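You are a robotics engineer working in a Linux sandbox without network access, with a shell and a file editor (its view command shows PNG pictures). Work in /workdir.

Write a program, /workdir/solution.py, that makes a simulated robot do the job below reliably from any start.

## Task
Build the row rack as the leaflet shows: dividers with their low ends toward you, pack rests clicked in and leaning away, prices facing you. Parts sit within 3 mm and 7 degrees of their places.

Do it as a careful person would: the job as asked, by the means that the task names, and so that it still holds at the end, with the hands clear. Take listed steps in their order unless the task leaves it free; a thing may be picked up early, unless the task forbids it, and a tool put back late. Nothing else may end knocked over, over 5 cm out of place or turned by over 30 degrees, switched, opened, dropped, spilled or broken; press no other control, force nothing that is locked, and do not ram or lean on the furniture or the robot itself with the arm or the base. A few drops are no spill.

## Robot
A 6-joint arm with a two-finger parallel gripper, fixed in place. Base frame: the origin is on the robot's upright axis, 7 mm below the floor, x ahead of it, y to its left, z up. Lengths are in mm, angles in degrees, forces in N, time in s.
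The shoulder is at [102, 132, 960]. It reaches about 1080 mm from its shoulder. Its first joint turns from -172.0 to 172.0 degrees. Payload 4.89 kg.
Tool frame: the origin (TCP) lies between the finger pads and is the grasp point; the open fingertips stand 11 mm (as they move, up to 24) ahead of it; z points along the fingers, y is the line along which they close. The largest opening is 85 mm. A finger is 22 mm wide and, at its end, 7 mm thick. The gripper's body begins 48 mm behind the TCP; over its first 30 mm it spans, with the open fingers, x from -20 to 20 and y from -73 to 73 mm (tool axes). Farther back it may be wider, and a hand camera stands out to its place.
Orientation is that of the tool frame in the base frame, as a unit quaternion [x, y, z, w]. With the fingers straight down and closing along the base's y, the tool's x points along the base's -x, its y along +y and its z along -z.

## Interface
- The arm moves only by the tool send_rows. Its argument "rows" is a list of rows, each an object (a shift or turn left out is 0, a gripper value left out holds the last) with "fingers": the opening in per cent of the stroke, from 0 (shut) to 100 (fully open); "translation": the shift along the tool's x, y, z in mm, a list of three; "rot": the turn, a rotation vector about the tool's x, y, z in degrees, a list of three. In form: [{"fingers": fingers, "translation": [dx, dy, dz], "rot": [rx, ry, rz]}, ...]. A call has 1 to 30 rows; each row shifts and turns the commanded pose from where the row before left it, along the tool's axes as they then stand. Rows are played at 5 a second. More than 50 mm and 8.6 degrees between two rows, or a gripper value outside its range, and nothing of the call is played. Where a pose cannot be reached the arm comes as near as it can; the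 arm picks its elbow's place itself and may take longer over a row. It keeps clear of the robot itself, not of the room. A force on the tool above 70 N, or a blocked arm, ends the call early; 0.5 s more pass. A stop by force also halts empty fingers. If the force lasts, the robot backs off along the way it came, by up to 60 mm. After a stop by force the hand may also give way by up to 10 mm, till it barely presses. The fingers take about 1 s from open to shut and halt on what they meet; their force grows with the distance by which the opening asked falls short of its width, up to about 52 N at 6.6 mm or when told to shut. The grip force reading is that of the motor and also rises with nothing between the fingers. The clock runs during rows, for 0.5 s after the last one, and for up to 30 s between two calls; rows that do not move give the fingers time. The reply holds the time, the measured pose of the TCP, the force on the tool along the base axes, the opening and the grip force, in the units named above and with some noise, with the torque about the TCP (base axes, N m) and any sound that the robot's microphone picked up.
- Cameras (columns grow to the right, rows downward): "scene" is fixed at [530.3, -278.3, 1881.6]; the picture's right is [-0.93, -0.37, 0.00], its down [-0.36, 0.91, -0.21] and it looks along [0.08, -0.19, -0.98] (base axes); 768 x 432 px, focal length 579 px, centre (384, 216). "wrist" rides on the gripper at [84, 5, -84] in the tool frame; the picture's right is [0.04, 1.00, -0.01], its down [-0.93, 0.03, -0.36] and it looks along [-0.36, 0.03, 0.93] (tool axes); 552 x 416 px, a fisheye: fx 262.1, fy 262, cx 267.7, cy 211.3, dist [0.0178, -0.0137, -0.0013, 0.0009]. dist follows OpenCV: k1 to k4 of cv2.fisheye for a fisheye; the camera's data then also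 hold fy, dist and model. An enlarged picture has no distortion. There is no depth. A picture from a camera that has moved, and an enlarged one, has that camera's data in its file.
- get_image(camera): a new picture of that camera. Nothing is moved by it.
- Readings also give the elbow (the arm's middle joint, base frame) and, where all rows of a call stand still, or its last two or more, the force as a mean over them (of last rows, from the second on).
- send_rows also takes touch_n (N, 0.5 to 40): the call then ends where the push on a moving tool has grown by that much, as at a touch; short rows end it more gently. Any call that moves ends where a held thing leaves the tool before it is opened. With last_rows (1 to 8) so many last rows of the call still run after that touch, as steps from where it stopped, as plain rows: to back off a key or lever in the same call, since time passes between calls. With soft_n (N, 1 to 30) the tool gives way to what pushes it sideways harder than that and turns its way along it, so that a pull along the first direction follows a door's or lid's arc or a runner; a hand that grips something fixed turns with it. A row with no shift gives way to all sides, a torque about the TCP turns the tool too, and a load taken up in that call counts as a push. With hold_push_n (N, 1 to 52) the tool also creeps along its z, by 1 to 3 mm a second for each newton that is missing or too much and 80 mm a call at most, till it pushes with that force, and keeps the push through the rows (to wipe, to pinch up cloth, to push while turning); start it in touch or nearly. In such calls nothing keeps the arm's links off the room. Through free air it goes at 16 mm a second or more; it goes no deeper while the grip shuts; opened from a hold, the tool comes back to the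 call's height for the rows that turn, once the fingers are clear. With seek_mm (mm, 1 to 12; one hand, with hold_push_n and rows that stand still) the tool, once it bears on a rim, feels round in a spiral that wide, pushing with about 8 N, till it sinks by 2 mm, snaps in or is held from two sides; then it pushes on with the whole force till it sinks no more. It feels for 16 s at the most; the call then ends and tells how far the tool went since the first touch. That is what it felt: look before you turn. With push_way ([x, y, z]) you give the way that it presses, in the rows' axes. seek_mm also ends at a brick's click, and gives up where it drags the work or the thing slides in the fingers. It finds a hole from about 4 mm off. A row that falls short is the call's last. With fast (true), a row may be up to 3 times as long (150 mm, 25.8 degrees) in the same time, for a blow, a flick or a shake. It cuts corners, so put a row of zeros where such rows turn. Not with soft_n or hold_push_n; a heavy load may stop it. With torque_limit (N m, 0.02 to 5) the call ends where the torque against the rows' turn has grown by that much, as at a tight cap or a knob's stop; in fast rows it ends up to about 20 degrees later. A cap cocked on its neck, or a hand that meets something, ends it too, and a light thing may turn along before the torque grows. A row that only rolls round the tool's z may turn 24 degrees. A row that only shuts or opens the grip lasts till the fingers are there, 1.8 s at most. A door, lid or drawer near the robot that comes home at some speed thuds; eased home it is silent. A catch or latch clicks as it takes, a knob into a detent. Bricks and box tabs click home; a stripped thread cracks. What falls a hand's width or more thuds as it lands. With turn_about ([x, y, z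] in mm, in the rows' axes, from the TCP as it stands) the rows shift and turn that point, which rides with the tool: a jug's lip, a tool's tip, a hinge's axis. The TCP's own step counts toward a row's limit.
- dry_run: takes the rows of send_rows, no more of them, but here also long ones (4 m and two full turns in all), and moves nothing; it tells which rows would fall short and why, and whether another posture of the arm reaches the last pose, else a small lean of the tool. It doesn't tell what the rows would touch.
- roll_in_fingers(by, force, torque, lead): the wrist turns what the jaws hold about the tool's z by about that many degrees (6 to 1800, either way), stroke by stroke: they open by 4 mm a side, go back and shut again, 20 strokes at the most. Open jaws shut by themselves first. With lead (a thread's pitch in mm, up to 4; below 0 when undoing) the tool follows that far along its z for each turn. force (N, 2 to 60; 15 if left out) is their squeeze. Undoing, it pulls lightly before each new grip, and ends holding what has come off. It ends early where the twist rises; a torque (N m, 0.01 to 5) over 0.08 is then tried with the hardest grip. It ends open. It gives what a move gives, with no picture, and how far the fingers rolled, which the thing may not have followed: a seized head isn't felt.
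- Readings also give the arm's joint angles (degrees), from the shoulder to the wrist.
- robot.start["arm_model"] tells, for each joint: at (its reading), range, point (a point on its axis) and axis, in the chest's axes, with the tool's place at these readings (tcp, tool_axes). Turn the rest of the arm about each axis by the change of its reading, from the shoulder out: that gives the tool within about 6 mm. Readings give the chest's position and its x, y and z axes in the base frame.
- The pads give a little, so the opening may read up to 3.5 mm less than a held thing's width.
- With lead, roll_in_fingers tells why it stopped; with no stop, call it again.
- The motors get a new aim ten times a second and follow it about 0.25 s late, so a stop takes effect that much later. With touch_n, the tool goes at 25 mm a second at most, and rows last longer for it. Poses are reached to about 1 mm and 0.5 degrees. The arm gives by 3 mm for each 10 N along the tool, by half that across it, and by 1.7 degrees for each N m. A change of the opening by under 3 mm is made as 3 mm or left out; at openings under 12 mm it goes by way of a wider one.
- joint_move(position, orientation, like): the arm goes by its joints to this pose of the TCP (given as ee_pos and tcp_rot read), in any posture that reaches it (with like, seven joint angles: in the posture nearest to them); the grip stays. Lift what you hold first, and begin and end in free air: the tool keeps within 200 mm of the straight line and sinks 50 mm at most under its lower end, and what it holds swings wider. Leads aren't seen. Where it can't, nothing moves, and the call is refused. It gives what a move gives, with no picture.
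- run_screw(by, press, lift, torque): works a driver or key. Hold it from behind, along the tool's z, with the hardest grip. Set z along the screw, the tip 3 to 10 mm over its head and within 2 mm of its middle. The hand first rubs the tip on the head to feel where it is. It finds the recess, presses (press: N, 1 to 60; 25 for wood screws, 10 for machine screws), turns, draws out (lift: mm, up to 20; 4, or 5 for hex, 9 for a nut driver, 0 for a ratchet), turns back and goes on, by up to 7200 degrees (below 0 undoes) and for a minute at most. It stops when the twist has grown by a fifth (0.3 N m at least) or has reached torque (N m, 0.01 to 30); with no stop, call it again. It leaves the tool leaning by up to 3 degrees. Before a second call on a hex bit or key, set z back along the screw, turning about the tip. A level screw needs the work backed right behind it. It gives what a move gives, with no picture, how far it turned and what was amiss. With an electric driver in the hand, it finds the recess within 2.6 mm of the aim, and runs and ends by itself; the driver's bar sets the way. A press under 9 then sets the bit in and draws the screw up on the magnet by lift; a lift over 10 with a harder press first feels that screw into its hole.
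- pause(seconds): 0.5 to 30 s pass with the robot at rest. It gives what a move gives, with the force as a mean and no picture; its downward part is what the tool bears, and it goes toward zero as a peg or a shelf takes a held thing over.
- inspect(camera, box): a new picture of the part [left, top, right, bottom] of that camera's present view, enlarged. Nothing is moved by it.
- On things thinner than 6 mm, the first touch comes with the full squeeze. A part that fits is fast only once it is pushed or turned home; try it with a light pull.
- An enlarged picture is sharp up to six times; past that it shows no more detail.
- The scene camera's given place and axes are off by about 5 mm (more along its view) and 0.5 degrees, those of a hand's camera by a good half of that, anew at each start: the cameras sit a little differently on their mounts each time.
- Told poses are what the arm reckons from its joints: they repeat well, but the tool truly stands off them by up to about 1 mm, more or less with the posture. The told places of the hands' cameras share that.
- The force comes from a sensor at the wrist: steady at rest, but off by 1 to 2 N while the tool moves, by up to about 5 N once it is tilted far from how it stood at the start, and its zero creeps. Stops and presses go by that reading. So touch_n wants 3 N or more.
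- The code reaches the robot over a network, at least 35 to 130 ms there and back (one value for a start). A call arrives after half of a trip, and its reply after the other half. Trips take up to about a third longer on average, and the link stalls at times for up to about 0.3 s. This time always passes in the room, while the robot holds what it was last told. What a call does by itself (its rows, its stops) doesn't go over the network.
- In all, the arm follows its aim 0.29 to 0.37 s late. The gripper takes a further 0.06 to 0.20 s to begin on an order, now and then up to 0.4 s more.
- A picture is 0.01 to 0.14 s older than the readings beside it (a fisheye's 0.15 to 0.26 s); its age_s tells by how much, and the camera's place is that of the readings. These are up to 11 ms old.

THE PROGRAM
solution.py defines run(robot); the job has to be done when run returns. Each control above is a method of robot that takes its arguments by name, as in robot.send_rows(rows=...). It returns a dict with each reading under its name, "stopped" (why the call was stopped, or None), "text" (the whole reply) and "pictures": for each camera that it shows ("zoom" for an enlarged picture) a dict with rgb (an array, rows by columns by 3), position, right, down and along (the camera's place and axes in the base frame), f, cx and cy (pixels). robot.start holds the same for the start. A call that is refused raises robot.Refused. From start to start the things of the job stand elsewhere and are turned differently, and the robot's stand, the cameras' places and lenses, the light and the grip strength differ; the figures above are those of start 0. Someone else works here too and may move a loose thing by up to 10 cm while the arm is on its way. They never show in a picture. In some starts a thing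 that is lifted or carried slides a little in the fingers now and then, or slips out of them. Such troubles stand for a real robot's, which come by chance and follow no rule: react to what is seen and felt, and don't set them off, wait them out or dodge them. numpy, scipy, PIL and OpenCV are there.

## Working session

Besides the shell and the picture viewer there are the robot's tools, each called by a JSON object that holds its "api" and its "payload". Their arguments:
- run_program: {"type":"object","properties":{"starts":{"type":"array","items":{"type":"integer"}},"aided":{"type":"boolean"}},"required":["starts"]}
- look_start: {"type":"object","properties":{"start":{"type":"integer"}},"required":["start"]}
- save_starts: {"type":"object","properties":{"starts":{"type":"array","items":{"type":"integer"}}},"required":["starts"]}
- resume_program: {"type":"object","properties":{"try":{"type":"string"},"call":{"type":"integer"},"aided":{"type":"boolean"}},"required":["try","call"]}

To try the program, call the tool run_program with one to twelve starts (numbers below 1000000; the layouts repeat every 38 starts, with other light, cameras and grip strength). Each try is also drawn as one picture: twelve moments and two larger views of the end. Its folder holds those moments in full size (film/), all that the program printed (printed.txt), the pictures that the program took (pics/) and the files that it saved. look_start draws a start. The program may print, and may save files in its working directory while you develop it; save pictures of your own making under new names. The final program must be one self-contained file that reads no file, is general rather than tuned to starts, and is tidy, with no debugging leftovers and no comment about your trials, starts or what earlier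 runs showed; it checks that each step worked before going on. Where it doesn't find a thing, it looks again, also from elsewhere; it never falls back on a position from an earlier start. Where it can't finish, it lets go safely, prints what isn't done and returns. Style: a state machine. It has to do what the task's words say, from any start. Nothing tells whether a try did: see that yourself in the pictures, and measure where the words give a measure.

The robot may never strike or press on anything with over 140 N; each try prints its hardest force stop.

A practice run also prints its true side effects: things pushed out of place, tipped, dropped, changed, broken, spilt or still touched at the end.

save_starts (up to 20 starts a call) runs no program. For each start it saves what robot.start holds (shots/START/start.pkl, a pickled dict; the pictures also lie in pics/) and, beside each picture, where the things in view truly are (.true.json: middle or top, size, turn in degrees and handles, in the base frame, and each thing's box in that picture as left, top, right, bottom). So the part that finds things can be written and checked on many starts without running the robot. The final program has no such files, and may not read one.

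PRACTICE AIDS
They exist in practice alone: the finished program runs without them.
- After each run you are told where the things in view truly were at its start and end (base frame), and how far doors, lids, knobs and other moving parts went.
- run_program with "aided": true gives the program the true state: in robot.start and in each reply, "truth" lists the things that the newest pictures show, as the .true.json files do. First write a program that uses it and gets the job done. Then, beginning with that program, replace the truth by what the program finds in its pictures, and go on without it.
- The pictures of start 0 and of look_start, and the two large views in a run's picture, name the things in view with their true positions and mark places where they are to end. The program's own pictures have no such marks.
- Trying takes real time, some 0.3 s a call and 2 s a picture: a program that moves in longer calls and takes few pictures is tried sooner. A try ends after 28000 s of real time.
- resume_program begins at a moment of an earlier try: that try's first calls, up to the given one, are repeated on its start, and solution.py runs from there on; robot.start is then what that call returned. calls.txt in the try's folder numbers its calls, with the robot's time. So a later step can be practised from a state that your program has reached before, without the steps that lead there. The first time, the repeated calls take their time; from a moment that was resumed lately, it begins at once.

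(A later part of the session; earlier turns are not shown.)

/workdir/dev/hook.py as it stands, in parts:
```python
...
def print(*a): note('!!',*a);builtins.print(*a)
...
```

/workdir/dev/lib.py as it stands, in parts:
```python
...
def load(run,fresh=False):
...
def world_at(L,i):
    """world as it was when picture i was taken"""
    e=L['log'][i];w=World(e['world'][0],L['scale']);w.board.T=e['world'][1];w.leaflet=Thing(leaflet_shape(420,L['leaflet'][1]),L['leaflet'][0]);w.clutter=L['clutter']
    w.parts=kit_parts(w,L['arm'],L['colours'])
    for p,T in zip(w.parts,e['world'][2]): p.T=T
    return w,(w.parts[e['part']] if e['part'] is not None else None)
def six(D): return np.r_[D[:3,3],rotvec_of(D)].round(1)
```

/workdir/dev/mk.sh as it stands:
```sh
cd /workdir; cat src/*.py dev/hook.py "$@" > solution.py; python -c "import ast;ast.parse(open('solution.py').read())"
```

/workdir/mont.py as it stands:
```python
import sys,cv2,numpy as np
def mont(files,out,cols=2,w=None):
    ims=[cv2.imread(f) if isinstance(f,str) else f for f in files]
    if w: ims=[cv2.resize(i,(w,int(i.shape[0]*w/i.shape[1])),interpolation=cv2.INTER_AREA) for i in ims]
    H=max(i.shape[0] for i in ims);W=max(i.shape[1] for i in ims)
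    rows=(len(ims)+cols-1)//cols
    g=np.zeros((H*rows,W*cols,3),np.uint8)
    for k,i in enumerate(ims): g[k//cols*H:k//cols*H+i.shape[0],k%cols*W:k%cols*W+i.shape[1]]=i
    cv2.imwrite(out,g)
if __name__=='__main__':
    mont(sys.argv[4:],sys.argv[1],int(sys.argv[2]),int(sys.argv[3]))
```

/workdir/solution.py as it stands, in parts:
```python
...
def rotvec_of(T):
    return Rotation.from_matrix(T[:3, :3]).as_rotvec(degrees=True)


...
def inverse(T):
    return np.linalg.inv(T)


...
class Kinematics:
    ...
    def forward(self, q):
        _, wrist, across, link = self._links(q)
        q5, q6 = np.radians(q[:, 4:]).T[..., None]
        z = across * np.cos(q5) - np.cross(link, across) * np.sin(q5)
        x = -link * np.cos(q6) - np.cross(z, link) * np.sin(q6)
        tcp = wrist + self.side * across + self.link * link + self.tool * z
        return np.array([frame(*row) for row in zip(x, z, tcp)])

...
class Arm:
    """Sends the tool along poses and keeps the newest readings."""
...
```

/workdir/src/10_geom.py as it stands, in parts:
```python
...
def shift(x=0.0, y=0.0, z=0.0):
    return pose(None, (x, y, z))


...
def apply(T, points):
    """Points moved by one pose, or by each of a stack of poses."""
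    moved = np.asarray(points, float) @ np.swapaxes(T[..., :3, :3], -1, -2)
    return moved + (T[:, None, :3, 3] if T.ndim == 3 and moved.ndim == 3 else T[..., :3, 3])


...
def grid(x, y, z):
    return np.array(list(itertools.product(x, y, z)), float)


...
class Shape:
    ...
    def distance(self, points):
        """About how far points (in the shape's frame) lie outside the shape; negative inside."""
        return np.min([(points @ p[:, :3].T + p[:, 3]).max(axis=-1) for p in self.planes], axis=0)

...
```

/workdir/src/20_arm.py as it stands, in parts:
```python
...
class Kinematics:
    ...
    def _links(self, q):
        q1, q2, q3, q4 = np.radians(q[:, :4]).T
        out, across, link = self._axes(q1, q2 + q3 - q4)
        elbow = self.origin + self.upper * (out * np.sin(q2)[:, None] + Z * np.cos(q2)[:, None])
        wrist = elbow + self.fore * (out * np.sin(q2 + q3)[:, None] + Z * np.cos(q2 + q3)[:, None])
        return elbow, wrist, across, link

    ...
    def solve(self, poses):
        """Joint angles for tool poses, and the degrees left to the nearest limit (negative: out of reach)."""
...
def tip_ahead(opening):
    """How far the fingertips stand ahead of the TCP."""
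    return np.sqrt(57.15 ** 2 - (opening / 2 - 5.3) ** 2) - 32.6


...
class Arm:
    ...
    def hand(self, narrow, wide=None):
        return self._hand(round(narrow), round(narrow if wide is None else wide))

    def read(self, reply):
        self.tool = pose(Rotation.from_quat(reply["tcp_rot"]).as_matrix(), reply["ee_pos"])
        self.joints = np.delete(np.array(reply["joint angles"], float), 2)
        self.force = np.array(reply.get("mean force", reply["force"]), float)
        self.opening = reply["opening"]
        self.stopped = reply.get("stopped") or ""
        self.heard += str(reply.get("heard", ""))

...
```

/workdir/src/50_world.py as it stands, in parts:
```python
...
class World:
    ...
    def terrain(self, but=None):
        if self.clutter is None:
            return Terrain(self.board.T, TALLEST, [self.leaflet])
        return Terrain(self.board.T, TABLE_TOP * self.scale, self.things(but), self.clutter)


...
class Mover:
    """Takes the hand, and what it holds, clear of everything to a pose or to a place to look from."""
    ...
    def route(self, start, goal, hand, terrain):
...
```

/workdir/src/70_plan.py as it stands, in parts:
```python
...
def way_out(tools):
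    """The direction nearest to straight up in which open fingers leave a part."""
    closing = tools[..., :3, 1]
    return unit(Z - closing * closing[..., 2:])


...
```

```bash
cd /workdir && cat dev/lib.py dev/rep.py dev/v.py dev/t_stock.py dev/t_plan.py; ls dev runs | head -120
```

```text
import pickle,json,os,sys,glob,time
sys.path.insert(0,'/workdir')
for _f in sorted(glob.glob('/workdir/src/*.py')): exec(compile(open(_f).read(),_f,'exec'))
exec(open('/workdir/dev/layouts.py').read().split('\n',1)[1])
from mont import mont
np.set_printoptions(suppress=True,precision=2,linewidth=170)
class FakeRobot:
    def __init__(s,st): s.start=st
def start_of(s): return pickle.load(open(f'/workdir/shots/{s}/start.pkl','rb'))
def draw(view,things,others=(),gain=.8,text=''):
    im=np.ascontiguousarray((255*(view.rgb[:,:,::-1]/255)**gain).astype('u1'))
    for k,t in enumerate(things):
        if t.T is None: continue
        for p in outline_in(view,t.shape,t.T,[o for o in others if o is not t])[2]:
            cv2.circle(im,tuple((p*16).round().astype(int)),14,[(0,0,255),(0,255,0),(255,0,255),(255,255,0)][k%4],-1,cv2.LINE_AA,4)
    cv2.putText(im,text,(3,18),0,.65,(0,0,0),4);cv2.putText(im,text,(3,18),0,.65,(0,255,255),1)
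    return im
def load(run,fresh=False):
    d=glob.glob(f'/workdir/runs/{run}*')[0];s=int(d.split('start')[1]);L=pickle.load(open(d+'/log.pkl','rb'))
    st=L.get('start') or start_of(s);arm=Arm(FakeRobot(st));eyes=Eyes(arm.robot,arm)
    if not fresh and 'mounts' in L:
        for k in eyes.mounts: eyes.mounts[k][:]=L['mounts'][k]
    def view(i):
        e=L['log'][i];p=dict(e['picture']);p['rgb']=cv2.imdecode(p['rgb'],1)
        arm.tool,arm.opening,arm.joints=e['tool'],e['opening'],e['joints'];arm.aim=arm.tool
        v=eyes.view('scene' if p['rgb'].shape[1]==768 else 'wrist',p);v.tag=e['tag'];v.index=i;return v
    L['view']=view;L['tagged']=lambda *t:[view(i) for i,e in enumerate(L['log']) if e['tag'] in t];L['eyes']=eyes;L['arm']=arm;L['s']=s
    if 'tints' in L and not fresh:
        for k in eyes.tints: eyes.tints[k][:]=L['tints'][k]
    elif 'base' in L and not fresh:
        white=apply(L['base'],grid(range(-140, 141, 7), range(-35, 51, 7), [0]))
        for tint in eyes.tints.values():
            rgb=np.vstack([v.colours(white[v.shows(white)]) for v in L['tagged']('survey')[1:] if v.tint is tint]);rgb = rgb[rgb.max(axis=1) <= max(245, np.percentile(rgb.max(axis=1), 30))]
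            tint*=np.median(rgb/rgb.mean(axis=1,keepdims=True).clip(1),axis=0)
    return L
exec(open('/workdir/dev/truth.py').read())
def world_at(L,i):
    """world as it was when picture i was taken"""
    e=L['log'][i];w=World(e['world'][0],L['scale']);w.board.T=e['world'][1];w.leaflet=Thing(leaflet_shape(420,L['leaflet'][1]),L['leaflet'][0]);w.clutter=L['clutter']
    w.parts=kit_parts(w,L['arm'],L['colours'])
    for p,T in zip(w.parts,e['world'][2]): p.T=T
    return w,(w.parts[e['part']] if e['part'] is not None else None)
def six(D): return np.r_[D[:3,3],rotvec_of(D)].round(1)
def rep(f,a,b):
    import glob
    f=glob.glob(f'/workdir/src/{f}*')[0] if f[0].isdigit() else f
    s=open(f).read();assert s.count(a)==1,(s.count(a),a);open(f,'w').write(s.replace(a,b))
exec(open('/workdir/dev/lib.py').read())
# v.py run "indices" cols [o] : logged pictures, with the part's pose as known at the next picture
L=load(sys.argv[1]);ims=[];idx=list(eval(sys.argv[2]));sc=float(sys.argv[5]) if len(sys.argv)>5 else .7
for i in idx:
    v=L['view'](i);th=[]
    if len(sys.argv)>4 and sys.argv[4]=='o':
        w,p=world_at(L,i);e=L['log'][i];th=[Thing(p.shape,e['tool']@e['load']) if e['load'] is not None else p]
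    ims.append(cv2.resize(draw(v,th,text=f'{i} {v.tag}'),None,fx=sc*552/v.size[0],fy=sc*552/v.size[0],interpolation=cv2.INTER_AREA))
mont(ims,'/tmp/m.png',int(sys.argv[3]))
exec(open('/workdir/dev/lib.py').read())
_bm=best_match
def best_match(v,w,p,g):
    r=_bm(v,w,p,g);p.score=r[0];S.append(r[0]);return r
for d in sorted(glob.glob('runs/'+sys.argv[1])):
    L=load(d[5:]);w=World(L['base'],L['scale']);w.board.T=L['board'];k=w.scale;arm=L['arm'];S=[]
    if L['tagged']('stock'):
        st=L['tagged']('stock');tr=[st[i:i+3] for i in range(0,21,3)];vs=L['tagged']('survey')[2::2]+st[0:21:3]+st[21:];w.base.T,w.board.T=L['log'][st[0].index]['world'][:2]
    else:
        vs=L['tagged']('survey','over','tile')[2:];st=L['tagged']('over','side');tr=[st[i:i+3] for i in range(0,21,3)]
    t0=time.time();place_leaflet(w,vs);w.parts=kit_parts(w,arm,read_leaflet(w,vs));w.clutter=unexplained(w,np.vstack([relief(w,*t) for t in tr]))
    take_stock(vs,w);TP=true_parts(L['s']);o=''
    for p in w.parts:
        if p.T is None: o+=' NONE(%.2f)'%getattr(p,'score',-1);continue
        if p.kind.name=='fence': turn_by_price(vs,w,p)
        g=min(gap(p.T@shift(*p.shape.middle),T@shift(*p.shape.middle)) for n,T in TP)
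        if p.kind.name!='divider' or g[0]>3: o+=' %s%.2f(%.1f,%.0f)'%(p.kind.name[0],p.score,*g)+('%.1f'%p.price_seen if p.price_seen else '')
    print(d[-2:],np.array(S[7:-3]),o,'%.0fs'%(time.time()-t0))
    pickle.dump(([p.T for p in w.parts],w.leaflet.T,w.leaflet.shape.scale),open(d+'/stock.pkl','wb'))
exec(open('/workdir/dev/lib.py').read())
for s in eval(sys.argv[1]):
    if s==24: continue
    arm=Arm(FakeRobot(start_of(s)));TB,k,t=layout(s);TB=TB@shift(z=-1);w=World(TB,k);w.clutter=np.zeros((0,3))
    w.leaflet.T=w.on_board(0,0,-500);w.parts=kit_parts(w,arm,[1,1j,-1]);TP=true_parts(s)
    for n in ('rest','divider','fence'):
        for p,T in zip([p for p in w.parts if p.kind.name.endswith(n)],[T for m,T in TP if m==n]): p.T=T
    line='%d %s'%(s,apply(inverse(TB),arm.kinematics.origin)[:2].round())
    for p in w.parts:
        if p.T is None: continue
        txt=' '+p.kind.name[0]
        try:
            for hops in range(1,6):
                tool,g,pl=plan_take(arm,w,p);lean=gap(tool,p.T@p.kind.grips[g])[1];c=grip_costs(arm,w.terrain(p),p.kind,p.T,True)[g];c2=grip_costs(arm,w.terrain(p),p.kind,pl.T,True)[g]
                txt+='>%.0f/%.0f/%.0f'%(c,p.kind.costs[g],c2)+('L%.0f'%lean if lean>1 else '');p.T=pl.T
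                if pl in p.homes: p.home=pl;break
        except Trouble as e: txt+=' FAIL';p.T=None;hops=9
        if hops>1: line+=txt
    print(line,flush=True)
dev:
arm_old.py
cal4.pkl
collect.py
ex2_lib.py
ex3.py
ex3_lib.py
ex4.py
ex5.py
ex6.py
ex_base.py
fit1.py
fit2.py
fit3.py
geom_old.py
hook.py
layouts.py
leaf.py
lib.py
mk.sh
ortho.py
reach.py
rep.py
shapefit.py
t_base.py
t_blob.py
t_board.py
t_cal.py
t_col.py
t_crop.py
t_dims.py
t_fail.py
t_fing.py
t_hue.py
t_leaf.py
t_off.py
t_plan.py
t_plan.sh
t_relief.py
t_rest.py
t_show.py
t_stock.py
t_survey.py
tops.py
truth.py
v.py

runs:
016_start42
022_start38002
022_start38007
022_start38009
022_start38011
022_start38012
022_start38017
022_start38023
022_start38030
023_start38000
023_start38002
023_start38009
023_start38011
023_start38019
023_start38023
023_start38030
023_start38035
024_start38000
024_start42
025_start38000
025_start42
```

View /workdir/start0/pics/000_scene.png

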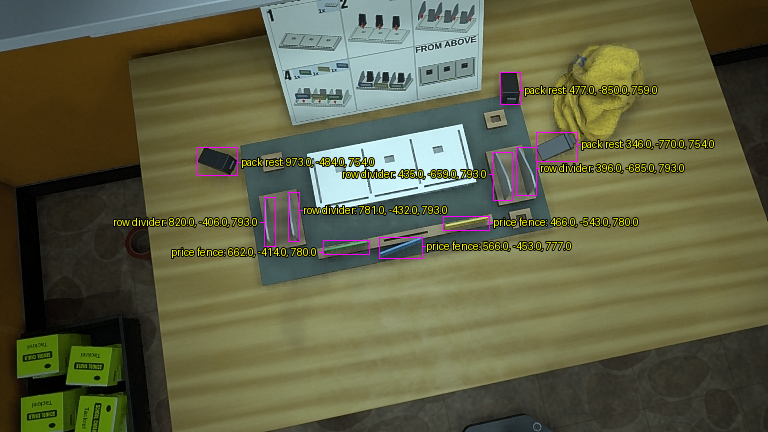

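```bash
cd /workdir && sh dev/mk.sh && wc solution.py && df -h . | tail -1 && du -sh runs && cat dev/truth.py dev/layouts.py | head -70
```

```text
 1939 11788 96720 solution.py
/dev/vda        252G  2.4G   79G   3% /
747M	runs
def true_parts(s,k=None):
    """[(kind name, T)] from the saved truth"""
    TB,k0,t=layout(s);k=k or k0;out=[]
    seen={}
    for f in glob.glob(f'/workdir/shots/{s%38}/pics/*.true.json')+glob.glob(f'/workdir/shots/{38000+s%38}/pics/*.true.json'):
        for o in json.load(open(f))['things']:
            if 'centre' in o: seen[(o['name'],tuple(np.round(np.array(o['centre'])/6)))]=o
    for o in seen.values():
        T=true_pose(o,k)
        if T is not None and not any(np.linalg.norm(T[:3,3]-U[:3,3])<10 for _,U in out): out.append((o['name'].split()[1],T))
    return out
def true_pose(o,k):
    h={'pack rest':39.2,'row divider':35.5,'price fence':22}.get(o['name'])
    if h: return shift(*o['centre'])@turn(Z*o['yaw'])@turn(X*o['tilt'])@shift(z=-h*k)
exec(open('/workdir/src/10_geom.py').read())
import json,pickle
def layout(s):
    t=json.load(open(f'/workdir/shots/{s%38}/pics/000_scene.true.json'))['things']
    D=[o for o in t if o['name']=='row divider']
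    P=np.array([o['centre'] for o in D]);a=P[P[:,1].argmax()];b=P[P[:,1].argmin()];k=np.linalg.norm(b-a)/514
    c=P.mean(0) if s%38!=24 else (a+b)/2
    c[2]=(sum(D[0]['foot_top_z'])+D[0]['centre'][2])/3-20.6*k
    return shift(*c)@turn(Z*heading(b-a))@shift(0,62*k,0),k,t
```

{"api": "run_program", "payload": {"starts": [38000,38001,38003,42,38005,38006]}}

```text
start 38000: the program ran to its end; ended at 1068 s after 557 calls; force stops 0; side effects: none; picture: runs/026_start38000/film.png
truly, at the start (base frame, mm): row divider middle [820.0, -406.0, 793.0], turned 123.0 degrees; row divider middle [781.0, -432.0, 793.0], turned 123.0 degrees; row divider middle [435.0, -659.0, 793.0], turned 123.0 degrees; row divider middle [396.0, -685.0, 793.0], turned 123.0 degrees; price fence middle [566.0, -453.0, 777.0], turned 43.0 degrees; price fence middle [466.0, -543.0, 780.0], turned 33.0 degrees; price fence middle [662.0, -414.0, 780.0], turned 33.0 degrees; pack rest middle [973.0, -484.0, 754.0], turned 90.0 degrees; pack rest middle [477.0, -850.0, 759.0], turned 20.0 degrees; pack rest middle [346.0, -770.0, 754.0], turned 134.0 degrees; yellow t-shirt middle [309.0, -913.0, 784.0], its own corners (two of the hem, then the upper outer ends) [[271.0, -838.0, 748.0], [336.0, -904.0, 748.0], [233.0, -982.0, 748.0], [339.0, -824.0, 748.0]], the middle of its top edge [300.0, -1024.0, 754.0], 17% lying open
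truly, at the end (base frame, mm): row divider middle [767.0, -514.0, 797.0], turned -56.0 degrees; row divider middle [685.0, -569.0, 797.0], turned -56.0 degrees; row divider middle [518.0, -682.0, 797.0], turned -56.0 degrees; row divider middle [602.0, -626.0, 797.0], turned -56.0 degrees; price fence middle [695.0, -496.0, 783.0], turned -146.0 degrees; price fence middle [613.0, -552.0, 783.0], turned -146.0 degrees; price fence middle [531.0, -609.0, 783.0], turned -146.0 degrees; pack rest middle [569.0, -666.0, 801.0], turned -146.0 degrees; pack rest middle [734.0, -554.0, 801.0], turned -146.0 degrees; pack rest middle [652.0, -610.0, 801.0], turned -146.0 degrees
The rack is built.

start 38001: the program ran to its end; ended at 898 s after 493 calls; force stops 0; side effects: none; picture: runs/026_start38001/film.png
truly, at the start (base frame, mm): row divider middle [682.0, 379.0, 792.0], turned -7.0 degrees; row divider middle [676.0, 331.0, 792.0], turned 173.0 degrees; row divider middle [624.0, -95.0, 792.0], turned 173.0 degrees; row divider middle [618.0, -143.0, 792.0], turned 173.0 degrees; price fence middle [553.0, 7.0, 778.0], turned 83.0 degrees; price fence middle [557.0, 252.0, 775.0], turned 98.0 degrees; price fence middle [568.0, 128.0, 778.0], turned 83.0 degrees; pack rest middle [894.0, 386.0, 751.0], turned 176.0 degrees; pack rest middle [800.0, -166.0, 758.0], turned 120.0 degrees; pack rest middle [476.0, -143.0, 756.0], turned 44.0 degrees
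truly, at the end (base frame, mm): row divider middle [734.0, 265.0, 796.0], turned -7.0 degrees; row divider middle [722.0, 161.0, 796.0], turned -6.0 degrees; row divider middle [699.0, -45.0, 796.0], turned -7.0 degrees; row divider middle [711.0, 58.0, 796.0], turned -7.0 degrees; price fence middle [672.0, 219.0, 782.0], turned -96.0 degrees; price fence middle [660.0, 116.0, 782.0], turned -96.0 degrees; price fence middle [648.0, 14.0, 782.0], turned -97.0 degrees; pack rest middle [732.0, 108.0, 801.0], turned -97.0 degrees; pack rest middle [744.0, 210.0, 801.0], turned -97.0 degrees; pack rest middle [720.0, 5.0, 801.0], turned -97.0 degrees; row rack parts board middle [679.0, 114.0, 757.0], turned -97.0 degrees
The rack is built.

start 38003: the program ran to its end; ended at 1294 s after 614 calls; force stops 0; side effects: none; picture: runs/026_start38003/film.png
truly, at the start (base frame, mm): row divider middle [820.0, -192.0, 782.0], turned 130.0 degrees; row divider middle [783.0, -224.0, 782.0], turned 130.0 degrees; row divider middle [449.0, -508.0, 782.0], turned 130.0 degrees; row divider middle [412.0, -541.0, 782.0], turned 130.0 degrees; price fence middle [561.0, -302.0, 768.0], turned 40.0 degrees; price fence middle [467.0, -383.0, 768.0], turned 40.0 degrees; price fence middle [656.0, -221.0, 768.0], turned 40.0 degrees; pack rest middle [938.0, -242.0, 746.0], turned 107.0 degrees; pack rest middle [503.0, -668.0, 749.0], turned -102.0 degrees; pack rest middle [376.0, -594.0, 740.0], turned 45.0 degrees; row rack parts board middle [635.0, -389.0, 746.0], turned -140.0 degrees; row rack base middle [658.0, -416.0, 751.0], turned -140.0 degrees
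truly, at the end (base frame, mm): row divider middle [539.0, -522.0, 786.0], turned -50.0 degrees; row divider middle [781.0, -316.0, 786.0], turned -49.0 degrees; row divider middle [620.0, -454.0, 786.0], turned -50.0 degrees; row divider middle [700.0, -385.0, 786.0], turned -50.0 degrees; price fence middle [704.0, -306.0, 772.0], turned -139.0 degrees; price fence middle [623.0, -376.0, 772.0], turned -140.0 degrees; price fence middle [543.0, -443.0, 772.0], turned -139.0 degrees; pack rest middle [671.0, -431.0, 791.0], turned -140.0 degrees; pack rest middle [456.0, -258.0, 740.0], turned 161.0 degrees; pack rest middle [591.0, -499.0, 791.0], turned -139.0 degrees; row rack parts board middle [636.0, -389.0, 746.0], turned -140.0 degrees
TAKE: the fingers did not close on the part
TAKE: the fingers did not close on the part
TAKE: the arm fell short of its aim
TAKE: the arm fell short of its aim
TAKE: the arm fell short of its aim
TAKE: the arm fell short of its aim
TAKE: the arm fell short of its aim
TAKE: the arm fell short of its aim
TAKE: the arm fell short of its aim
TAKE: the arm fell short of its aim
TAKE: the arm fell short of its aim
TAKE: the arm fell short of its aim
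TAKE: the arm fell short of its aim
TAKE: the arm fell short of its aim
TAKE: the arm fell short of its aim
TAKE: the arm fell short of its aim
TAKE: the arm fell short of its aim
TAKE: the arm fell short of its aim
TAKE: the arm fell short of its aim
TAKE: the part slipped out of the fingers
PUT: the divider did not go in
Not fitted: pack rest

start 42: the program ran to its end; ended at 927 s after 507 calls; force stops 0; side effects: none; picture: runs/026_start42/film.png
truly, at the start (base frame, mm): row divider middle [722.0, 314.0, 796.0], turned 166.0 degrees; row divider middle [711.0, 268.0, 796.0], turned 166.0 degrees; row divider middle [609.0, -139.0, 796.0], turned 166.0 degrees; row divider middle [598.0, -185.0, 796.0], turned 166.0 degrees; price fence middle [581.0, 84.0, 782.0], turned 76.0 degrees; price fence middle [552.0, -32.0, 782.0], turned 76.0 degrees; price fence middle [610.0, 199.0, 782.0], turned 76.0 degrees; pack rest middle [815.0, 351.0, 761.0], turned -156.0 degrees; pack rest middle [675.0, -209.0, 764.0], turned 158.0 degrees; pack rest middle [514.0, -234.0, 756.0], turned -95.0 degrees; row rack parts board middle [688.0, 57.0, 761.0], turned -104.0 degrees; row rack base middle [720.0, 49.0, 766.0], turned -104.0 degrees; row rack leaflet middle [948.0, -10.0, 883.0], turned -105.0 degrees
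truly, at the end (base frame, mm): row divider middle [759.0, 194.0, 800.0], turned -14.0 degrees; row divider middle [736.0, 97.0, 800.0], turned -14.0 degrees; row divider middle [687.0, -99.0, 800.0], turned -14.0 degrees; row divider middle [711.0, -2.0, 800.0], turned -14.0 degrees; price fence middle [694.0, 160.0, 786.0], turned -104.0 degrees; price fence middle [670.0, 61.0, 786.0], turned -104.0 degrees; price fence middle [645.0, -37.0, 786.0], turned -104.0 degrees; pack rest middle [738.0, 45.0, 804.0], turned -104.0 degrees; pack rest middle [763.0, 143.0, 804.0], turned -104.0 degrees; pack rest middle [714.0, -53.0, 804.0], turned -103.0 degrees
The rack is built.

start 38005: the program ran to its end; ended at 1011 s after 540 calls; force stops 0; side effects: none; picture: runs/026_start38005/film.png
truly, at the start (base frame, mm): row divider middle [681.0, -285.0, 780.0], turned 130.0 degrees; row divider middle [645.0, -316.0, 780.0], turned -50.0 degrees; row divider middle [334.0, -581.0, 780.0], turned 130.0 degrees; row divider middle [299.0, -611.0, 780.0], turned 130.0 degrees; price fence middle [367.0, -466.0, 763.0], turned -139.0 degrees; price fence middle [421.0, -377.0, 763.0], turned -134.0 degrees; price fence middle [527.0, -313.0, 766.0], turned 40.0 degrees; pack rest middle [788.0, -304.0, 744.0], turned 115.0 degrees; pack rest middle [450.0, -683.0, 749.0], turned 142.0 degrees; pack rest middle [185.0, -589.0, 740.0], turned -113.0 degrees
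truly, at the end (base frame, mm): row divider middle [642.0, -402.0, 783.0], turned -52.0 degrees; row divider middle [564.0, -462.0, 783.0], turned -52.0 degrees; row divider middle [412.0, -582.0, 783.0], turned -52.0 degrees; row divider middle [487.0, -523.0, 783.0], turned -52.0 degrees; price fence middle [571.0, -389.0, 770.0], turned -142.0 degrees; price fence middle [494.0, -450.0, 770.0], turned -142.0 degrees; price fence middle [417.0, -510.0, 770.0], turned -142.0 degrees; pack rest middle [459.0, -564.0, 788.0], turned -142.0 degrees; pack rest middle [536.0, -504.0, 788.0], turned -141.0 degrees; pack rest middle [614.0, -443.0, 788.0], turned -142.0 degrees; row rack parts board middle [508.0, -469.0, 746.0], turned -140.0 degrees
The rack is built.

start 38006: the program ran to its end; ended at 1111 s after 595 calls; force stops 0; side effects: none; picture: runs/026_start38006/film.png
truly, at the start (base frame, mm): row divider middle [769.0, -342.0, 788.0], turned 131.0 degrees; row divider middle [734.0, -372.0, 788.0], turned 131.0 degrees; row divider middle [426.0, -637.0, 788.0], turned 131.0 degrees; row divider middle [391.0, -668.0, 788.0], turned 131.0 degrees; price fence middle [441.0, -520.0, 775.0], turned -139.0 degrees; price fence middle [529.0, -445.0, 775.0], turned -139.0 degrees; price fence middle [616.0, -369.0, 775.0], turned 41.0 degrees; pack rest middle [854.0, -377.0, 755.0], turned -45.0 degrees; pack rest middle [490.0, -830.0, 754.0], turned -99.0 degrees; pack rest middle [265.0, -645.0, 749.0], turned 75.0 degrees
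truly, at the end (base frame, mm): row divider middle [734.0, -456.0, 792.0], turned -49.0 degrees; row divider middle [512.0, -650.0, 792.0], turned -49.0 degrees; row divider middle [586.0, -585.0, 792.0], turned -49.0 degrees; row divider middle [660.0, -521.0, 792.0], turned -49.0 degrees; price fence middle [661.0, -448.0, 778.0], turned -139.0 degrees; price fence middle [587.0, -513.0, 778.0], turned -139.0 degrees; price fence middle [514.0, -577.0, 778.0], turned -139.0 degrees; pack rest middle [632.0, -564.0, 796.0], turned -139.0 degrees; pack rest middle [558.0, -629.0, 796.0], turned -139.0 degrees; pack rest middle [706.0, -500.0, 796.0], turned -139.0 degrees
TAKE: the fingers did not close on the part
PUT: the part slipped out of the fingers
The rack is built.
```

```bash
cd /workdir && grep -v '^.\{7\} \{5\}#' runs/026_start38003/trace.txt | sed -n 18,130p | cut -c1-190
```

```text
  72.8   match 0.80 [2, 4, 6, 8] [ 332.3  -86.1   -5.6    5.4 -144.9 -102.7] vs guess [-64.3  61.  202.9   0.2 139.6 -48.6]
  72.8   match 0.77 [2, 4, 6, 8] [-292.2   35.     3.8   72.8 -108.5  -67.4] vs guess [-495.3  -80.4 -243.3    3.7 -137.7   57.7]
  72.8 CHOOSE  real 138
  72.8 LOCATE 0 real 138
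 114.2   match 0.91 [35, 36, 37] [258.6 121.7   3.2 105.4  35.4  25.1] vs guess [-0.3  0.6  0.4  0.6  0.5 -0.4]
 114.2 TAKE 0 real 160
 114.2   plan grip 451 w 35 cost 45 tilt 56 -> stop [ 244. -159.  -15.] tilt 53 1.4s
 121.7   still True 38 0.84
 130.1 !! TAKE: the fingers did not close on the part
 130.1 CHOOSE 0 real 169
 130.1 LOCATE 0 real 169
 139.2   match 0.93 [39, 40, 41] [258.5 121.9   3.  105.   35.4  24.6] vs guess [-0.  -0.3 -0.2 -0.3 -0.4 -0.4]
 139.2 TAKE 0 real 176
 139.2   plan grip 451 w 35 cost 45 tilt 56 -> stop [ 244. -159.  -15.] tilt 53 1.2s
 146.8   still True 42 0.87
 155.2 !! TAKE: the fingers did not close on the part
 155.2 CHOOSE 0 real 188
 155.2 LOCATE 0 real 188
 164.4   match 0.94 [43, 44, 45] [258.5 121.9   3.5 105.1  35.3  24.6] vs guess [ 0.   0.5 -0.2  0.1 -0.   0.1]
 164.4 TAKE 0 real 195
 164.4   plan grip 194 w 35 cost 10 tilt 8 -> stop [  86. -231.   -6.] tilt 8 3.1s
 174.7   still True 46 0.91
 181.3   took [-0.7  0.   0.4  0.   0.1  0. ]
 181.3 PUT 0 real 209
 186.7   load 0.84 [47] in tool [-0.1  0.2  0.3  0.2  1.2 -0.3]
 191.5   lower True [ 0.9  0.7  0.5 -0.3  0.2 -0. ]
 194.8 CHOOSE 0 real 219
 194.8 LOCATE 0 real 219
 201.9   match 0.88 [48, 49, 50] [  84.9 -232.    -6.3   97.8  -56.   -39.2] vs guess [-0.2 -0.4  0.5 -0.3  0.6  0.2]
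 201.9   off place [ 0.7  0.3  1.1 -0.5  0.9  0.2]
 201.9 TAKE 0 real 226
 201.9   plan grip 35 w 35 cost 17 tilt 64 -> stop [ 244. -159.  -15.] tilt 45 2.1s
 210.5 !! TAKE: the arm fell short of its aim
 210.5 CHOOSE 0 real 232
 210.5 LOCATE 0 real 232
 218.9   match 0.93 [51, 52, 53] [  85.2 -232.    -5.5   98.1  -56.1  -39.2] vs guess [ 0.2  0.7 -0.5  0.3 -0.  -0.1]
 218.9 TAKE 0 real 239
 218.9   plan grip 35 w 35 cost 17 tilt 64 -> stop [ 244. -159.  -15.] tilt 45 2.1s
 226.1 !! TAKE: the arm fell short of its aim
 226.1 CHOOSE 0 real 244
 226.1 LOCATE 0 real 244
 234.6   match 0.95 [54, 55, 56] [  85.1 -232.    -5.5   98.4  -55.8  -39.5] vs guess [-0.1 -0.   0.1  0.1 -0.1 -0.5]
 234.6 TAKE 0 real 251
 234.6   plan grip 35 w 35 cost 17 tilt 64 -> stop [ 244. -159.  -15.] tilt 45 2.1s
 241.5 !! TAKE: the arm fell short of its aim
 241.5 CHOOSE 0 real 256
 241.5 LOCATE 0 real 256
 250.0   match 0.95 [57, 58, 59] [  85.1 -232.    -5.5   98.4  -55.8  -39.5] vs guess [ 0.  0. -0. -0. -0. -0.]
 250.0 TAKE 0 real 263
 250.0   plan grip 35 w 35 cost 17 tilt 64 -> stop [ 244. -159.  -15.] tilt 45 2.1s
 257.0 !! TAKE: the arm fell short of its aim
 257.0 CHOOSE 0 real 269
 257.0 LOCATE 0 real 269
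 265.5   match 0.95 [60, 61, 62] [  85.2 -232.    -5.3   98.5  -55.8  -39.5] vs guess [ 0.   0.1 -0.1  0.1  0.   0. ]
 265.5 TAKE 0 real 276
 265.5   plan grip 35 w 35 cost 17 tilt 64 -> stop [ 244. -159.  -15.] tilt 45 3.7s
 272.6 !! TAKE: the arm fell short of its aim
 272.6 CHOOSE 0 real 283
 272.6 LOCATE 0 real 283
 281.1   match 0.95 [63, 64, 65] [  84.9 -231.9   -5.8   98.4  -55.7  -39.4] vs guess [-0.3 -0.4  0.4 -0.1  0.1 -0. ]
 281.1 TAKE 0 real 290
 281.1   plan grip 35 w 35 cost 17 tilt 64 -> stop [ 244. -159.  -15.] tilt 45 2.0s
 288.0 !! TAKE: the arm fell short of its aim
 288.0 CHOOSE 0 real 295
 288.0 LOCATE 0 real 295
 296.5   match 0.94 [66, 67, 68] [  85.  -231.8   -5.5   98.4  -55.8  -39.4] vs guess [ 0.   0.3 -0.2  0.  -0.   0.1]
 296.5 TAKE 0 real 302
 296.5   plan grip 35 w 35 cost 17 tilt 64 -> stop [ 244. -159.  -15.] tilt 45 2.1s
 303.4 !! TAKE: the arm fell short of its aim
 303.4 CHOOSE 0 real 308
 303.4 LOCATE 0 real 308
 311.9   match 0.95 [69, 70, 71] [  85.1 -231.9   -5.4   98.4  -55.8  -39.5] vs guess [ 0.1  0.1 -0.1 -0.  -0.  -0. ]
 311.9 TAKE 0 real 316
 311.9   plan grip 35 w 35 cost 17 tilt 64 -> stop [ 244. -159.  -15.] tilt 45 2.0s
 318.8 !! TAKE: the arm fell short of its aim
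 318.8 CHOOSE 0 real 322
 318.8 LOCATE 0 real 322
 327.3   match 0.95 [72, 73, 74] [  85.  -231.9   -5.7   98.4  -55.7  -39.5] vs guess [-0.1 -0.2  0.2 -0.   0.1 -0. ]
 327.3 TAKE 0 real 330
 327.3   plan grip 35 w 35 cost 17 tilt 64 -> stop [ 244. -159.  -15.] tilt 45 2.2s
 334.2 !! TAKE: the arm fell short of its aim
 334.2 CHOOSE 0 real 336
 334.2 LOCATE 0 real 336
 342.7   match 0.94 [75, 76, 77] [  85.  -231.9   -5.7   98.4  -55.8  -39.5] vs guess [ 0. -0.  0. -0. -0.  0.]
 342.7 TAKE 0 real 343
 342.7   plan grip 35 w 35 cost 17 tilt 64 -> stop [ 244. -159.  -15.] tilt 45 2.1s
 349.6 !! TAKE: the arm fell short of its aim
 349.6 CHOOSE 0 real 349
 349.6 LOCATE 0 real 349
 358.2   match 0.95 [78, 79, 80] [  85.  -232.    -5.4   98.5  -55.8  -39.5] vs guess [ 0.1  0.2 -0.1  0.1 -0.  -0.1]
 358.2 TAKE 0 real 356
 358.2   plan grip 35 w 35 cost 17 tilt 64 -> stop [ 244. -159.  -15.] tilt 45 2.1s
 365.1 !! TAKE: the arm fell short of its aim
 365.1 CHOOSE 0 real 362
 365.1 LOCATE 0 real 362
 373.6   match 0.94 [81, 82, 83] [  85.1 -232.    -5.4   98.4  -55.8  -39.5] vs guess [ 0.  -0.  -0.1 -0.1 -0.   0.1]
 373.6 TAKE 0 real 370
 373.6   plan grip 35 w 35 cost 17 tilt 64 -> stop [ 244. -159.  -15.] tilt 45 2.5s
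 380.6 !! TAKE: the arm fell short of its aim
 380.6 CHOOSE 0 real 376
 380.6 LOCATE 0 real 376
 389.1   match 0.94 [84, 85, 86] [  84.9 -232.    -5.7   98.3  -55.8  -39.5] vs guess [-0.1 -0.2  0.3 -0.1  0.   0. ]
 389.1 TAKE 0 real 383
 389.1   plan grip 35 w 35 cost 17 tilt 64 -> stop [ 244. -159.  -15.] tilt 45 2.1s
 396.1 !! TAKE: the arm fell short of its aim
 396.1 CHOOSE 0 real 388
 396.1 LOCATE 0 real 388
 404.6   match 0.95 [87, 88, 89] [  85.1 -231.8   -5.6   98.4  -55.8  -39.4] vs guess [-0.1 -0.  -0.2  0.1  0.  -0. ]
 404.6 TAKE 0 real 395
 404.6   plan grip 35 w 35 cost 17 tilt 64 -> stop [ 244. -159.  -15.] tilt 45 2.8s
 411.6 !! TAKE: the arm fell short of its aim
 411.6 CHOOSE 0 real 401
 411.6 LOCATE 0 real 401
```

View /workdir/runs/026_start38003/film.png

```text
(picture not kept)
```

```bash
cd /workdir && awk '$1>121 && $1<131' runs/026_start38003/trace.txt | cut -c1-200; awk '$1>200 && $1<228' runs/026_start38003/trace.txt | cut -c1-200; ls runs/026_start38003; grep -n -m3 -i "reach" runs/026_start38003/calls.txt | cut -c1-600; sed -n 120,135p runs/026_start38003/calls.txt | cut -c1-260
```

```text
 121.7   still True 38 0.84
 125.0      #71 12 {'touch_n': 6} [ 0.5 -0.6 -0. ] F [ 1.1 -2.7 -0.1] o 47.1  
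 126.6      #72 1  [ 0.4 -0.7 -0. ] F [ 1.  -2.6 -0. ] o 0.0  
 127.9      #73 1  [ 0.4 -0.7 -0. ] F [ 1.  -2.6 -0.1] o 12.0  
 130.1      #74 7  [-0.3 -0.5 40.6] F [ 1.9 -2.3 -1.2] o 12.0  
 130.1 !! TAKE: the fingers did not close on the part
 130.1 CHOOSE 0 real 169
 130.1 LOCATE 0 real 169
 201.9   match 0.88 [48, 49, 50] [  84.9 -232.    -6.3   97.8  -56.   -39.2] vs guess [-0.2 -0.4  0.5 -0.3  0.6  0.2]
 201.9   off place [ 0.7  0.3  1.1 -0.5  0.9  0.2]
 201.9 TAKE 0 real 226
 201.9   plan grip 35 w 35 cost 17 tilt 64 -> stop [ 244. -159.  -15.] tilt 45 2.1s
 210.5 !! TAKE: the arm fell short of its aim
 210.5 CHOOSE 0 real 232
 210.5 LOCATE 0 real 232
 218.9   match 0.93 [51, 52, 53] [  85.2 -232.    -5.5   98.1  -56.1  -39.2] vs guess [ 0.2  0.7 -0.5  0.3 -0.  -0.1]
 218.9 TAKE 0 real 239
 218.9   plan grip 35 w 35 cost 17 tilt 64 -> stop [ 244. -159.  -15.] tilt 45 2.1s
 226.1 !! TAKE: the arm fell short of its aim
 226.1 CHOOSE 0 real 244
 226.1 LOCATE 0 real 244
calls.txt
film
film.png
log.pkl
pics
printed.txt
solution.py
trace.txt
120 229.4 s inspect
121 232.2 s send_rows
122 232.2 s inspect
123 234.6 s send_rows
124 234.6 s inspect
125 241.5 s send_rows
126 244.8 s send_rows
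127 244.9 s inspect
128 247.6 s send_rows
129 247.7 s inspect
130 250.0 s send_rows
131 250.1 s inspect
132 257.0 s send_rows
133 260.2 s send_rows
134 260.3 s inspect
135 263.0 s send_rows
```

```bash
cd /workdir && cat dev/reach.py; cat /tmp/a.py; grep -h -B6 "did not close" runs/026_start38006/trace.txt | cut -c1-200
```

```text
import pickle,time
def run(robot):
    arm=Arm(robot);K=arm.kinematics;rng=np.random.default_rng(int(arm.tool[0,3]*10));out=[]
    for n in range(260):
        far=rng.uniform(110,340);up=40;q1=arm.joints[0]+rng.uniform(-70,50);tilt=rng.uniform(-75,60)
        b=(far**2+up**2-K.upper**2-K.fore**2)/(2*K.upper*K.fore);q3=np.arccos(b);q2=np.arctan2(far,up)-np.arctan2(K.fore*np.sin(q3),K.upper+K.fore*b)
        q2,q3=np.degrees([q2,q3]);q=np.array([q1,q2,q3,q2+q3-tilt,rng.uniform(30,150),arm.joints[5]+rng.uniform(-80,80)])
        T=K.forward(q[None])[0];P=list(K.forward(np.linspace(arm.joints,q,5))[1:])+[shift(z=-8*i)@T for i in range(1,27)]
        rows=[{"translation":(inverse(a)@b)[:3,3].tolist(),"rot":rotvec_of(inverse(a)@b).tolist()} for a,b in zip([arm.aim,*P],P)]
        try: r=robot.dry_run(rows=rows);r.pop('pictures',0)
        except robot.Refused as e: r=dict(text=str(e))
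        out.append((far,tilt,q,P,r))
    pickle.dump((robot.start,out),open('reach.pkl','wb'))
exec(open('/workdir/dev/lib.py').read())
import re,collections
C=collections.Counter()
for r in ('42','38000'):
  st,out=pickle.load(open(f'runs/025_start{r}/reach.pkl','rb'));K=Kinematics(st)
  for far,tilt,q,P,rep in out:
    m=re.search(r'short: row ([\d, ]+)',rep['text']);bad=np.zeros(30,bool)
    if m: bad[[int(x)-1 for x in m[1].split(',')]]=1
    qq,sp=K.solve(np.array(P));el,wr,ac,li=K._links(qq);w=wr-K.origin
    n=np.argmax(bad) if m else 30
    C['ok-ok']+=(sp[:n]>0).sum();C['refused though ok']+=(sp[:n]<=0).sum()
    if m:
        C['caught' if sp[n]<=0 else 'missed']+=1
        if sp[n]>0 and C['missed']<36: print(r,n,bad.sum(),qq[n].round(),sp[n].round(),w[n].round(),(P[n][:3,3]-K.origin).round(),'tilt %.0f'%tilt,re.search(r'short by [\d.]+',rep['text'])[0][9:])
print(C)
 215.3   plan grip 300 w 32 cost 45 tilt 43 -> stop [ 226. -147.  -14.] tilt 53 1.2s
 220.7   still True 53 0.96
 223.9      #124 12 {'touch_n': 6} [ 0.4 -0.1 -0.1] F [-0.8  1.3 -1.5] o 44.8  
 225.6      #125 1  [ 0.4 -0.1 -0. ] F [-0.9  1.3 -1.4] o 0.0  
 226.9      #126 1  [ 0.4 -0.1 -0. ] F [-0.9  1.3 -1.4] o 12.0  
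 229.0      #127 7  [ 0.4 -0.  40.3] F [-0.5  1.1 -1.7] o 12.0  
 229.0 !! TAKE: the fingers did not close on the part
```

```bash
cd /workdir && cat > /tmp/b.py <<'E'
exec(open('/workdir/dev/lib.py').read())
L=load('026_start38003');arm=L['arm'];K=arm.kinematics
w,p=world_at(L,51);L['view'](50)
for g in (451,300,194,35):
    G=p.kind.grips[g]@shift(z=tip_ahead(p.kind.widths[g]));print(g,six(G),2*np.sum(p.shape.distance(apply(G,grid(range(-10, 11, 2), [0], range(-30, 0))))<0))
tool=p.T@p.kind.grips[35];goal=shift(*40*way_out(tool))@tool
m=Mover(arm,L['eyes']);m.world=w
P=np.array(m.route(arm.aim,goal,arm.hand(47,85),w.terrain()));q,sp=K.solve(P);el,wr,ac,li=K._links(q)
for a,b,c,T in zip(q,sp,wr-K.origin,P): print(a.round(),b.round(1),c.round(),np.hypot(*c[:2]).round(),(T[:3,3]-K.tool*T[:3,2]-K.origin).round())
print(K.origin,K.side,K.link,K.tool,K.upper,K.fore)
E
python /tmp/b.py
```

```text
451 [  0.   23.6  45.6  95.3  95.3 -47.9] 0
300 [  0.   22.1  33.1  95.3 -95.3  47.9] 0
194 [  0.   -1.4  17.4  48.8 -48.8  80.1] 296
35 [  0.    7.7  44.6 100.6 100.6 -42. ] 188
[-35.  12. 144. 176. 122.  47.] 12.5 [ 199. -142.   57.] 245.0 [354. -87.  91.]
[-35.  13. 144. 176. 123.  41.] 13.2 [ 206. -143.   53.] 250.0 [360. -86.  86.]
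[-34.  14. 143. 176. 124.  35.] 14.0 [ 212. -143.   50.] 256.0 [366. -86.  81.]
[-33.  16. 142. 175. 126.  29.] 14.7 [ 219. -144.   46.] 262.0 [372. -85.  76.]
[-33.  17. 142. 175. 127.  23.] 15.4 [ 225. -144.   42.] 267.0 [378. -83.  71.]
[-32.  18. 141. 175. 129.  17.] 16.2 [ 231. -145.   38.] 273.0 [384. -82.  66.]
[-31.  19. 140. 174. 130.  11.] 16.9 [ 238. -145.   34.] 278.0 [390. -80.  60.]
[-31.  21. 139. 174. 131.   5.] 17.6 [ 244. -144.   30.] 284.0 [396. -79.  54.]
[-30.  22. 139. 174. 133.  -1.] 18.4 [ 250. -144.   26.] 289.0 [402. -77.  49.]
[-29.  23. 138. 173. 134.  -7.] 19.1 [ 257. -144.   21.] 294.0 [407. -74.  43.]
[-29.  24. 137. 173. 136. -14.] 19.8 [ 263. -143.   16.] 299.0 [413. -72.  37.]
[-28.  25. 136. 173. 137. -20.] 20.5 [ 269. -142.   11.] 304.0 [419. -70.  30.]
[-27.  27. 136. 172. 138. -26.] 21.3 [ 275. -141.    6.] 309.0 [424. -67.  24.]
[-26.  28. 135. 172. 140. -32.] 22.0 [ 281. -140.    1.] 314.0 [429. -64.  17.]
[-26.  29. 134. 172. 141. -38.] 20.8 [ 287. -139.   -4.] 319.0 [434. -61.  10.]
[-25.  30. 134. 172. 143. -44.] 19.4 [ 293. -137.  -10.] 324.0 [440. -58.   4.]
[-24.  32. 133. 171. 144. -50.] 18.0 [ 299. -136.  -15.] 328.0 [445. -55.  -4.]
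[-24.  33. 132. 171. 145. -56.] 16.6 [ 304. -134.  -21.] 332.0 [449. -51. -11.]
[-23.  34. 131. 171. 147. -62.] 15.2 [ 310. -132.  -27.] 337.0 [454. -47. -18.]
[-22.  35. 131. 170. 148. -68.] 13.8 [ 315. -130.  -33.] 341.0 [459. -44. -25.]
[-22.  36. 130. 170. 150. -74.] 12.4 [ 321. -127.  -39.] 345.0 [463. -40. -33.]
[-21.  38. 129. 170. 151. -80.] 11.0 [ 326. -125.  -46.] 349.0 [467. -36. -41.]
[-20.  39. 128. 169. 152. -86.] 9.6 [ 331. -122.  -52.] 353.0 [471. -31. -49.]
[-20.  40. 128. 169. 154. -92.] 8.2 [ 336. -120.  -58.] 356.0 [475. -27. -57.]
[ 59.9  -0.1 960.1] 133.97887415582784 100.01142323358516 241.98032641581642 424.9965546472824 392.041860000367
```

```bash
cd /workdir && ls runs/026_start38003/film; python /tmp/a.py
```

```text
00_0s.png
01_40s.png
02_106s.png
03_155s.png
04_226s.png
05_322s.png
06_402s.png
07_570s.png
08_800s.png
09_992s.png
10_1161s.png
11_1294s.png
42 10 20 [ 32.  28. 147. 120. 145.  64.] 1.0 [197. 123. -16.] [ 183.   38. -176.] tilt 56 7.0
Counter({'ok-ok': np.int64(6861), 'refused though ok': np.int64(1636), 'caught': 355, 'missed': 1})
```

```bash
cd /workdir && cat > dev/reach2.py <<'E'
import pickle,time
def run(robot):
    arm=Arm(robot);K=arm.kinematics;rng=np.random.default_rng(int(arm.tool[0,3]*10));out=[]
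    for n in range(300):
        far=rng.uniform(200,600);up=rng.uniform(60,200);q1=arm.joints[0]+rng.uniform(-20,20);tilt=rng.uniform(-80,70)
        b=(far**2+up**2-K.upper**2-K.fore**2)/(2*K.upper*K.fore);q3=np.arccos(b);q2=np.arctan2(far,up)-np.arctan2(K.fore*np.sin(q3),K.upper+K.fore*b)
        q2,q3=np.degrees([q2,q3]);q=np.array([q1,q2,q3,q2+q3-tilt,90,rng.uniform(-175,175)])
        Q=np.tile(q,(25,1));Q[:,4]=np.linspace(120,168,25) if n%6 else np.linspace(60,12,25)
        P=list(K.forward(np.linspace(arm.joints,q,6))[1:])+list(K.forward(Q))
        rows=[{"translation":(inverse(a)@b)[:3,3].tolist(),"rot":rotvec_of(inverse(a)@b).tolist()} for a,b in zip([arm.aim,*P],P)]
        try: r=robot.dry_run(rows=rows);r.pop('pictures',0)
        except robot.Refused as e: r=dict(text=str(e))
        out.append((far,tilt,q,P,r))
    pickle.dump((robot.start,out),open('reach.pkl','wb'))
E
cat src/*.py dev/reach2.py > solution.py
```

```text
(no output)
```

{"api": "run_program", "payload": {"starts": [38003,38001]}}

```text
start 38003: the program ran to its end; ended at 28 s after 300 calls; force stops 0; side effects: none; picture: runs/027_start38003/film.png
truly, at the start (base frame, mm): row divider middle [820.0, -192.0, 782.0], turned 130.0 degrees; row divider middle [783.0, -224.0, 782.0], turned 130.0 degrees; row divider middle [449.0, -508.0, 782.0], turned 130.0 degrees; row divider middle [412.0, -541.0, 782.0], turned 130.0 degrees; price fence middle [561.0, -302.0, 768.0], turned 40.0 degrees; price fence middle [467.0, -383.0, 768.0], turned 40.0 degrees; price fence middle [656.0, -221.0, 768.0], turned 40.0 degrees; pack rest middle [938.0, -242.0, 746.0], turned 107.0 degrees; pack rest middle [503.0, -668.0, 749.0], turned -102.0 degrees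; pack rest middle [376.0, -594.0, 740.0], turned 45.0 degrees; row rack parts board middle [635.0, -389.0, 746.0], turned -140.0 degrees; row rack base middle [658.0, -416.0, 751.0], turned -140.0 degrees
truly, at the end (base frame, mm): row divider middle [820.0, -192.0, 782.0], turned 130.0 degrees; row divider middle [783.0, -224.0, 782.0], turned 130.0 degrees; row divider middle [449.0, -508.0, 782.0], turned 130.0 degrees; row divider middle [412.0, -541.0, 782.0], turned 130.0 degrees; price fence middle [561.0, -302.0, 768.0], turned 40.0 degrees; price fence middle [467.0, -383.0, 768.0], turned 40.0 degrees; price fence middle [656.0, -221.0, 768.0], turned 40.0 degrees; pack rest middle [938.0, -242.0, 746.0], turned 107.0 degrees; pack rest middle [503.0, -668.0, 749.0], turned -102.0 degrees; pack rest middle [376.0, -594.0, 740.0], turned 45.0 degrees; row rack parts board middle [635.0, -389.0, 746.0], turned -140.0 degrees; row rack base middle [658.0, -416.0, 751.0], turned -140.0 degrees

start 38001: the program ran to its end; ended at 19 s after 300 calls; force stops 0; side effects: none; picture: runs/027_start38001/film.png
truly, at the start (base frame, mm): row divider middle [682.0, 379.0, 792.0], turned -7.0 degrees; row divider middle [676.0, 331.0, 792.0], turned 173.0 degrees; row divider middle [624.0, -95.0, 792.0], turned 173.0 degrees; row divider middle [618.0, -143.0, 792.0], turned 173.0 degrees; price fence middle [553.0, 7.0, 778.0], turned 83.0 degrees; price fence middle [557.0, 252.0, 775.0], turned 98.0 degrees; price fence middle [568.0, 128.0, 778.0], turned 83.0 degrees; pack rest middle [894.0, 386.0, 751.0], turned 176.0 degrees; pack rest middle [800.0, -166.0, 758.0], turned 120.0 degrees; pack rest middle [476.0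, -143.0, 756.0], turned 44.0 degrees
truly, at the end (base frame, mm): row divider middle [682.0, 379.0, 792.0], turned -7.0 degrees; row divider middle [676.0, 331.0, 792.0], turned 173.0 degrees; row divider middle [624.0, -95.0, 792.0], turned 173.0 degrees; row divider middle [618.0, -143.0, 792.0], turned 173.0 degrees; price fence middle [553.0, 7.0, 778.0], turned 83.0 degrees; price fence middle [557.0, 252.0, 775.0], turned 98.0 degrees; price fence middle [568.0, 128.0, 778.0], turned 83.0 degrees; pack rest middle [894.0, 386.0, 751.0], turned 176.0 degrees; pack rest middle [800.0, -166.0, 758.0], turned 120.0 degrees; pack rest middle [476.0, -143.0, 756.0], turned 44.0 degrees
```

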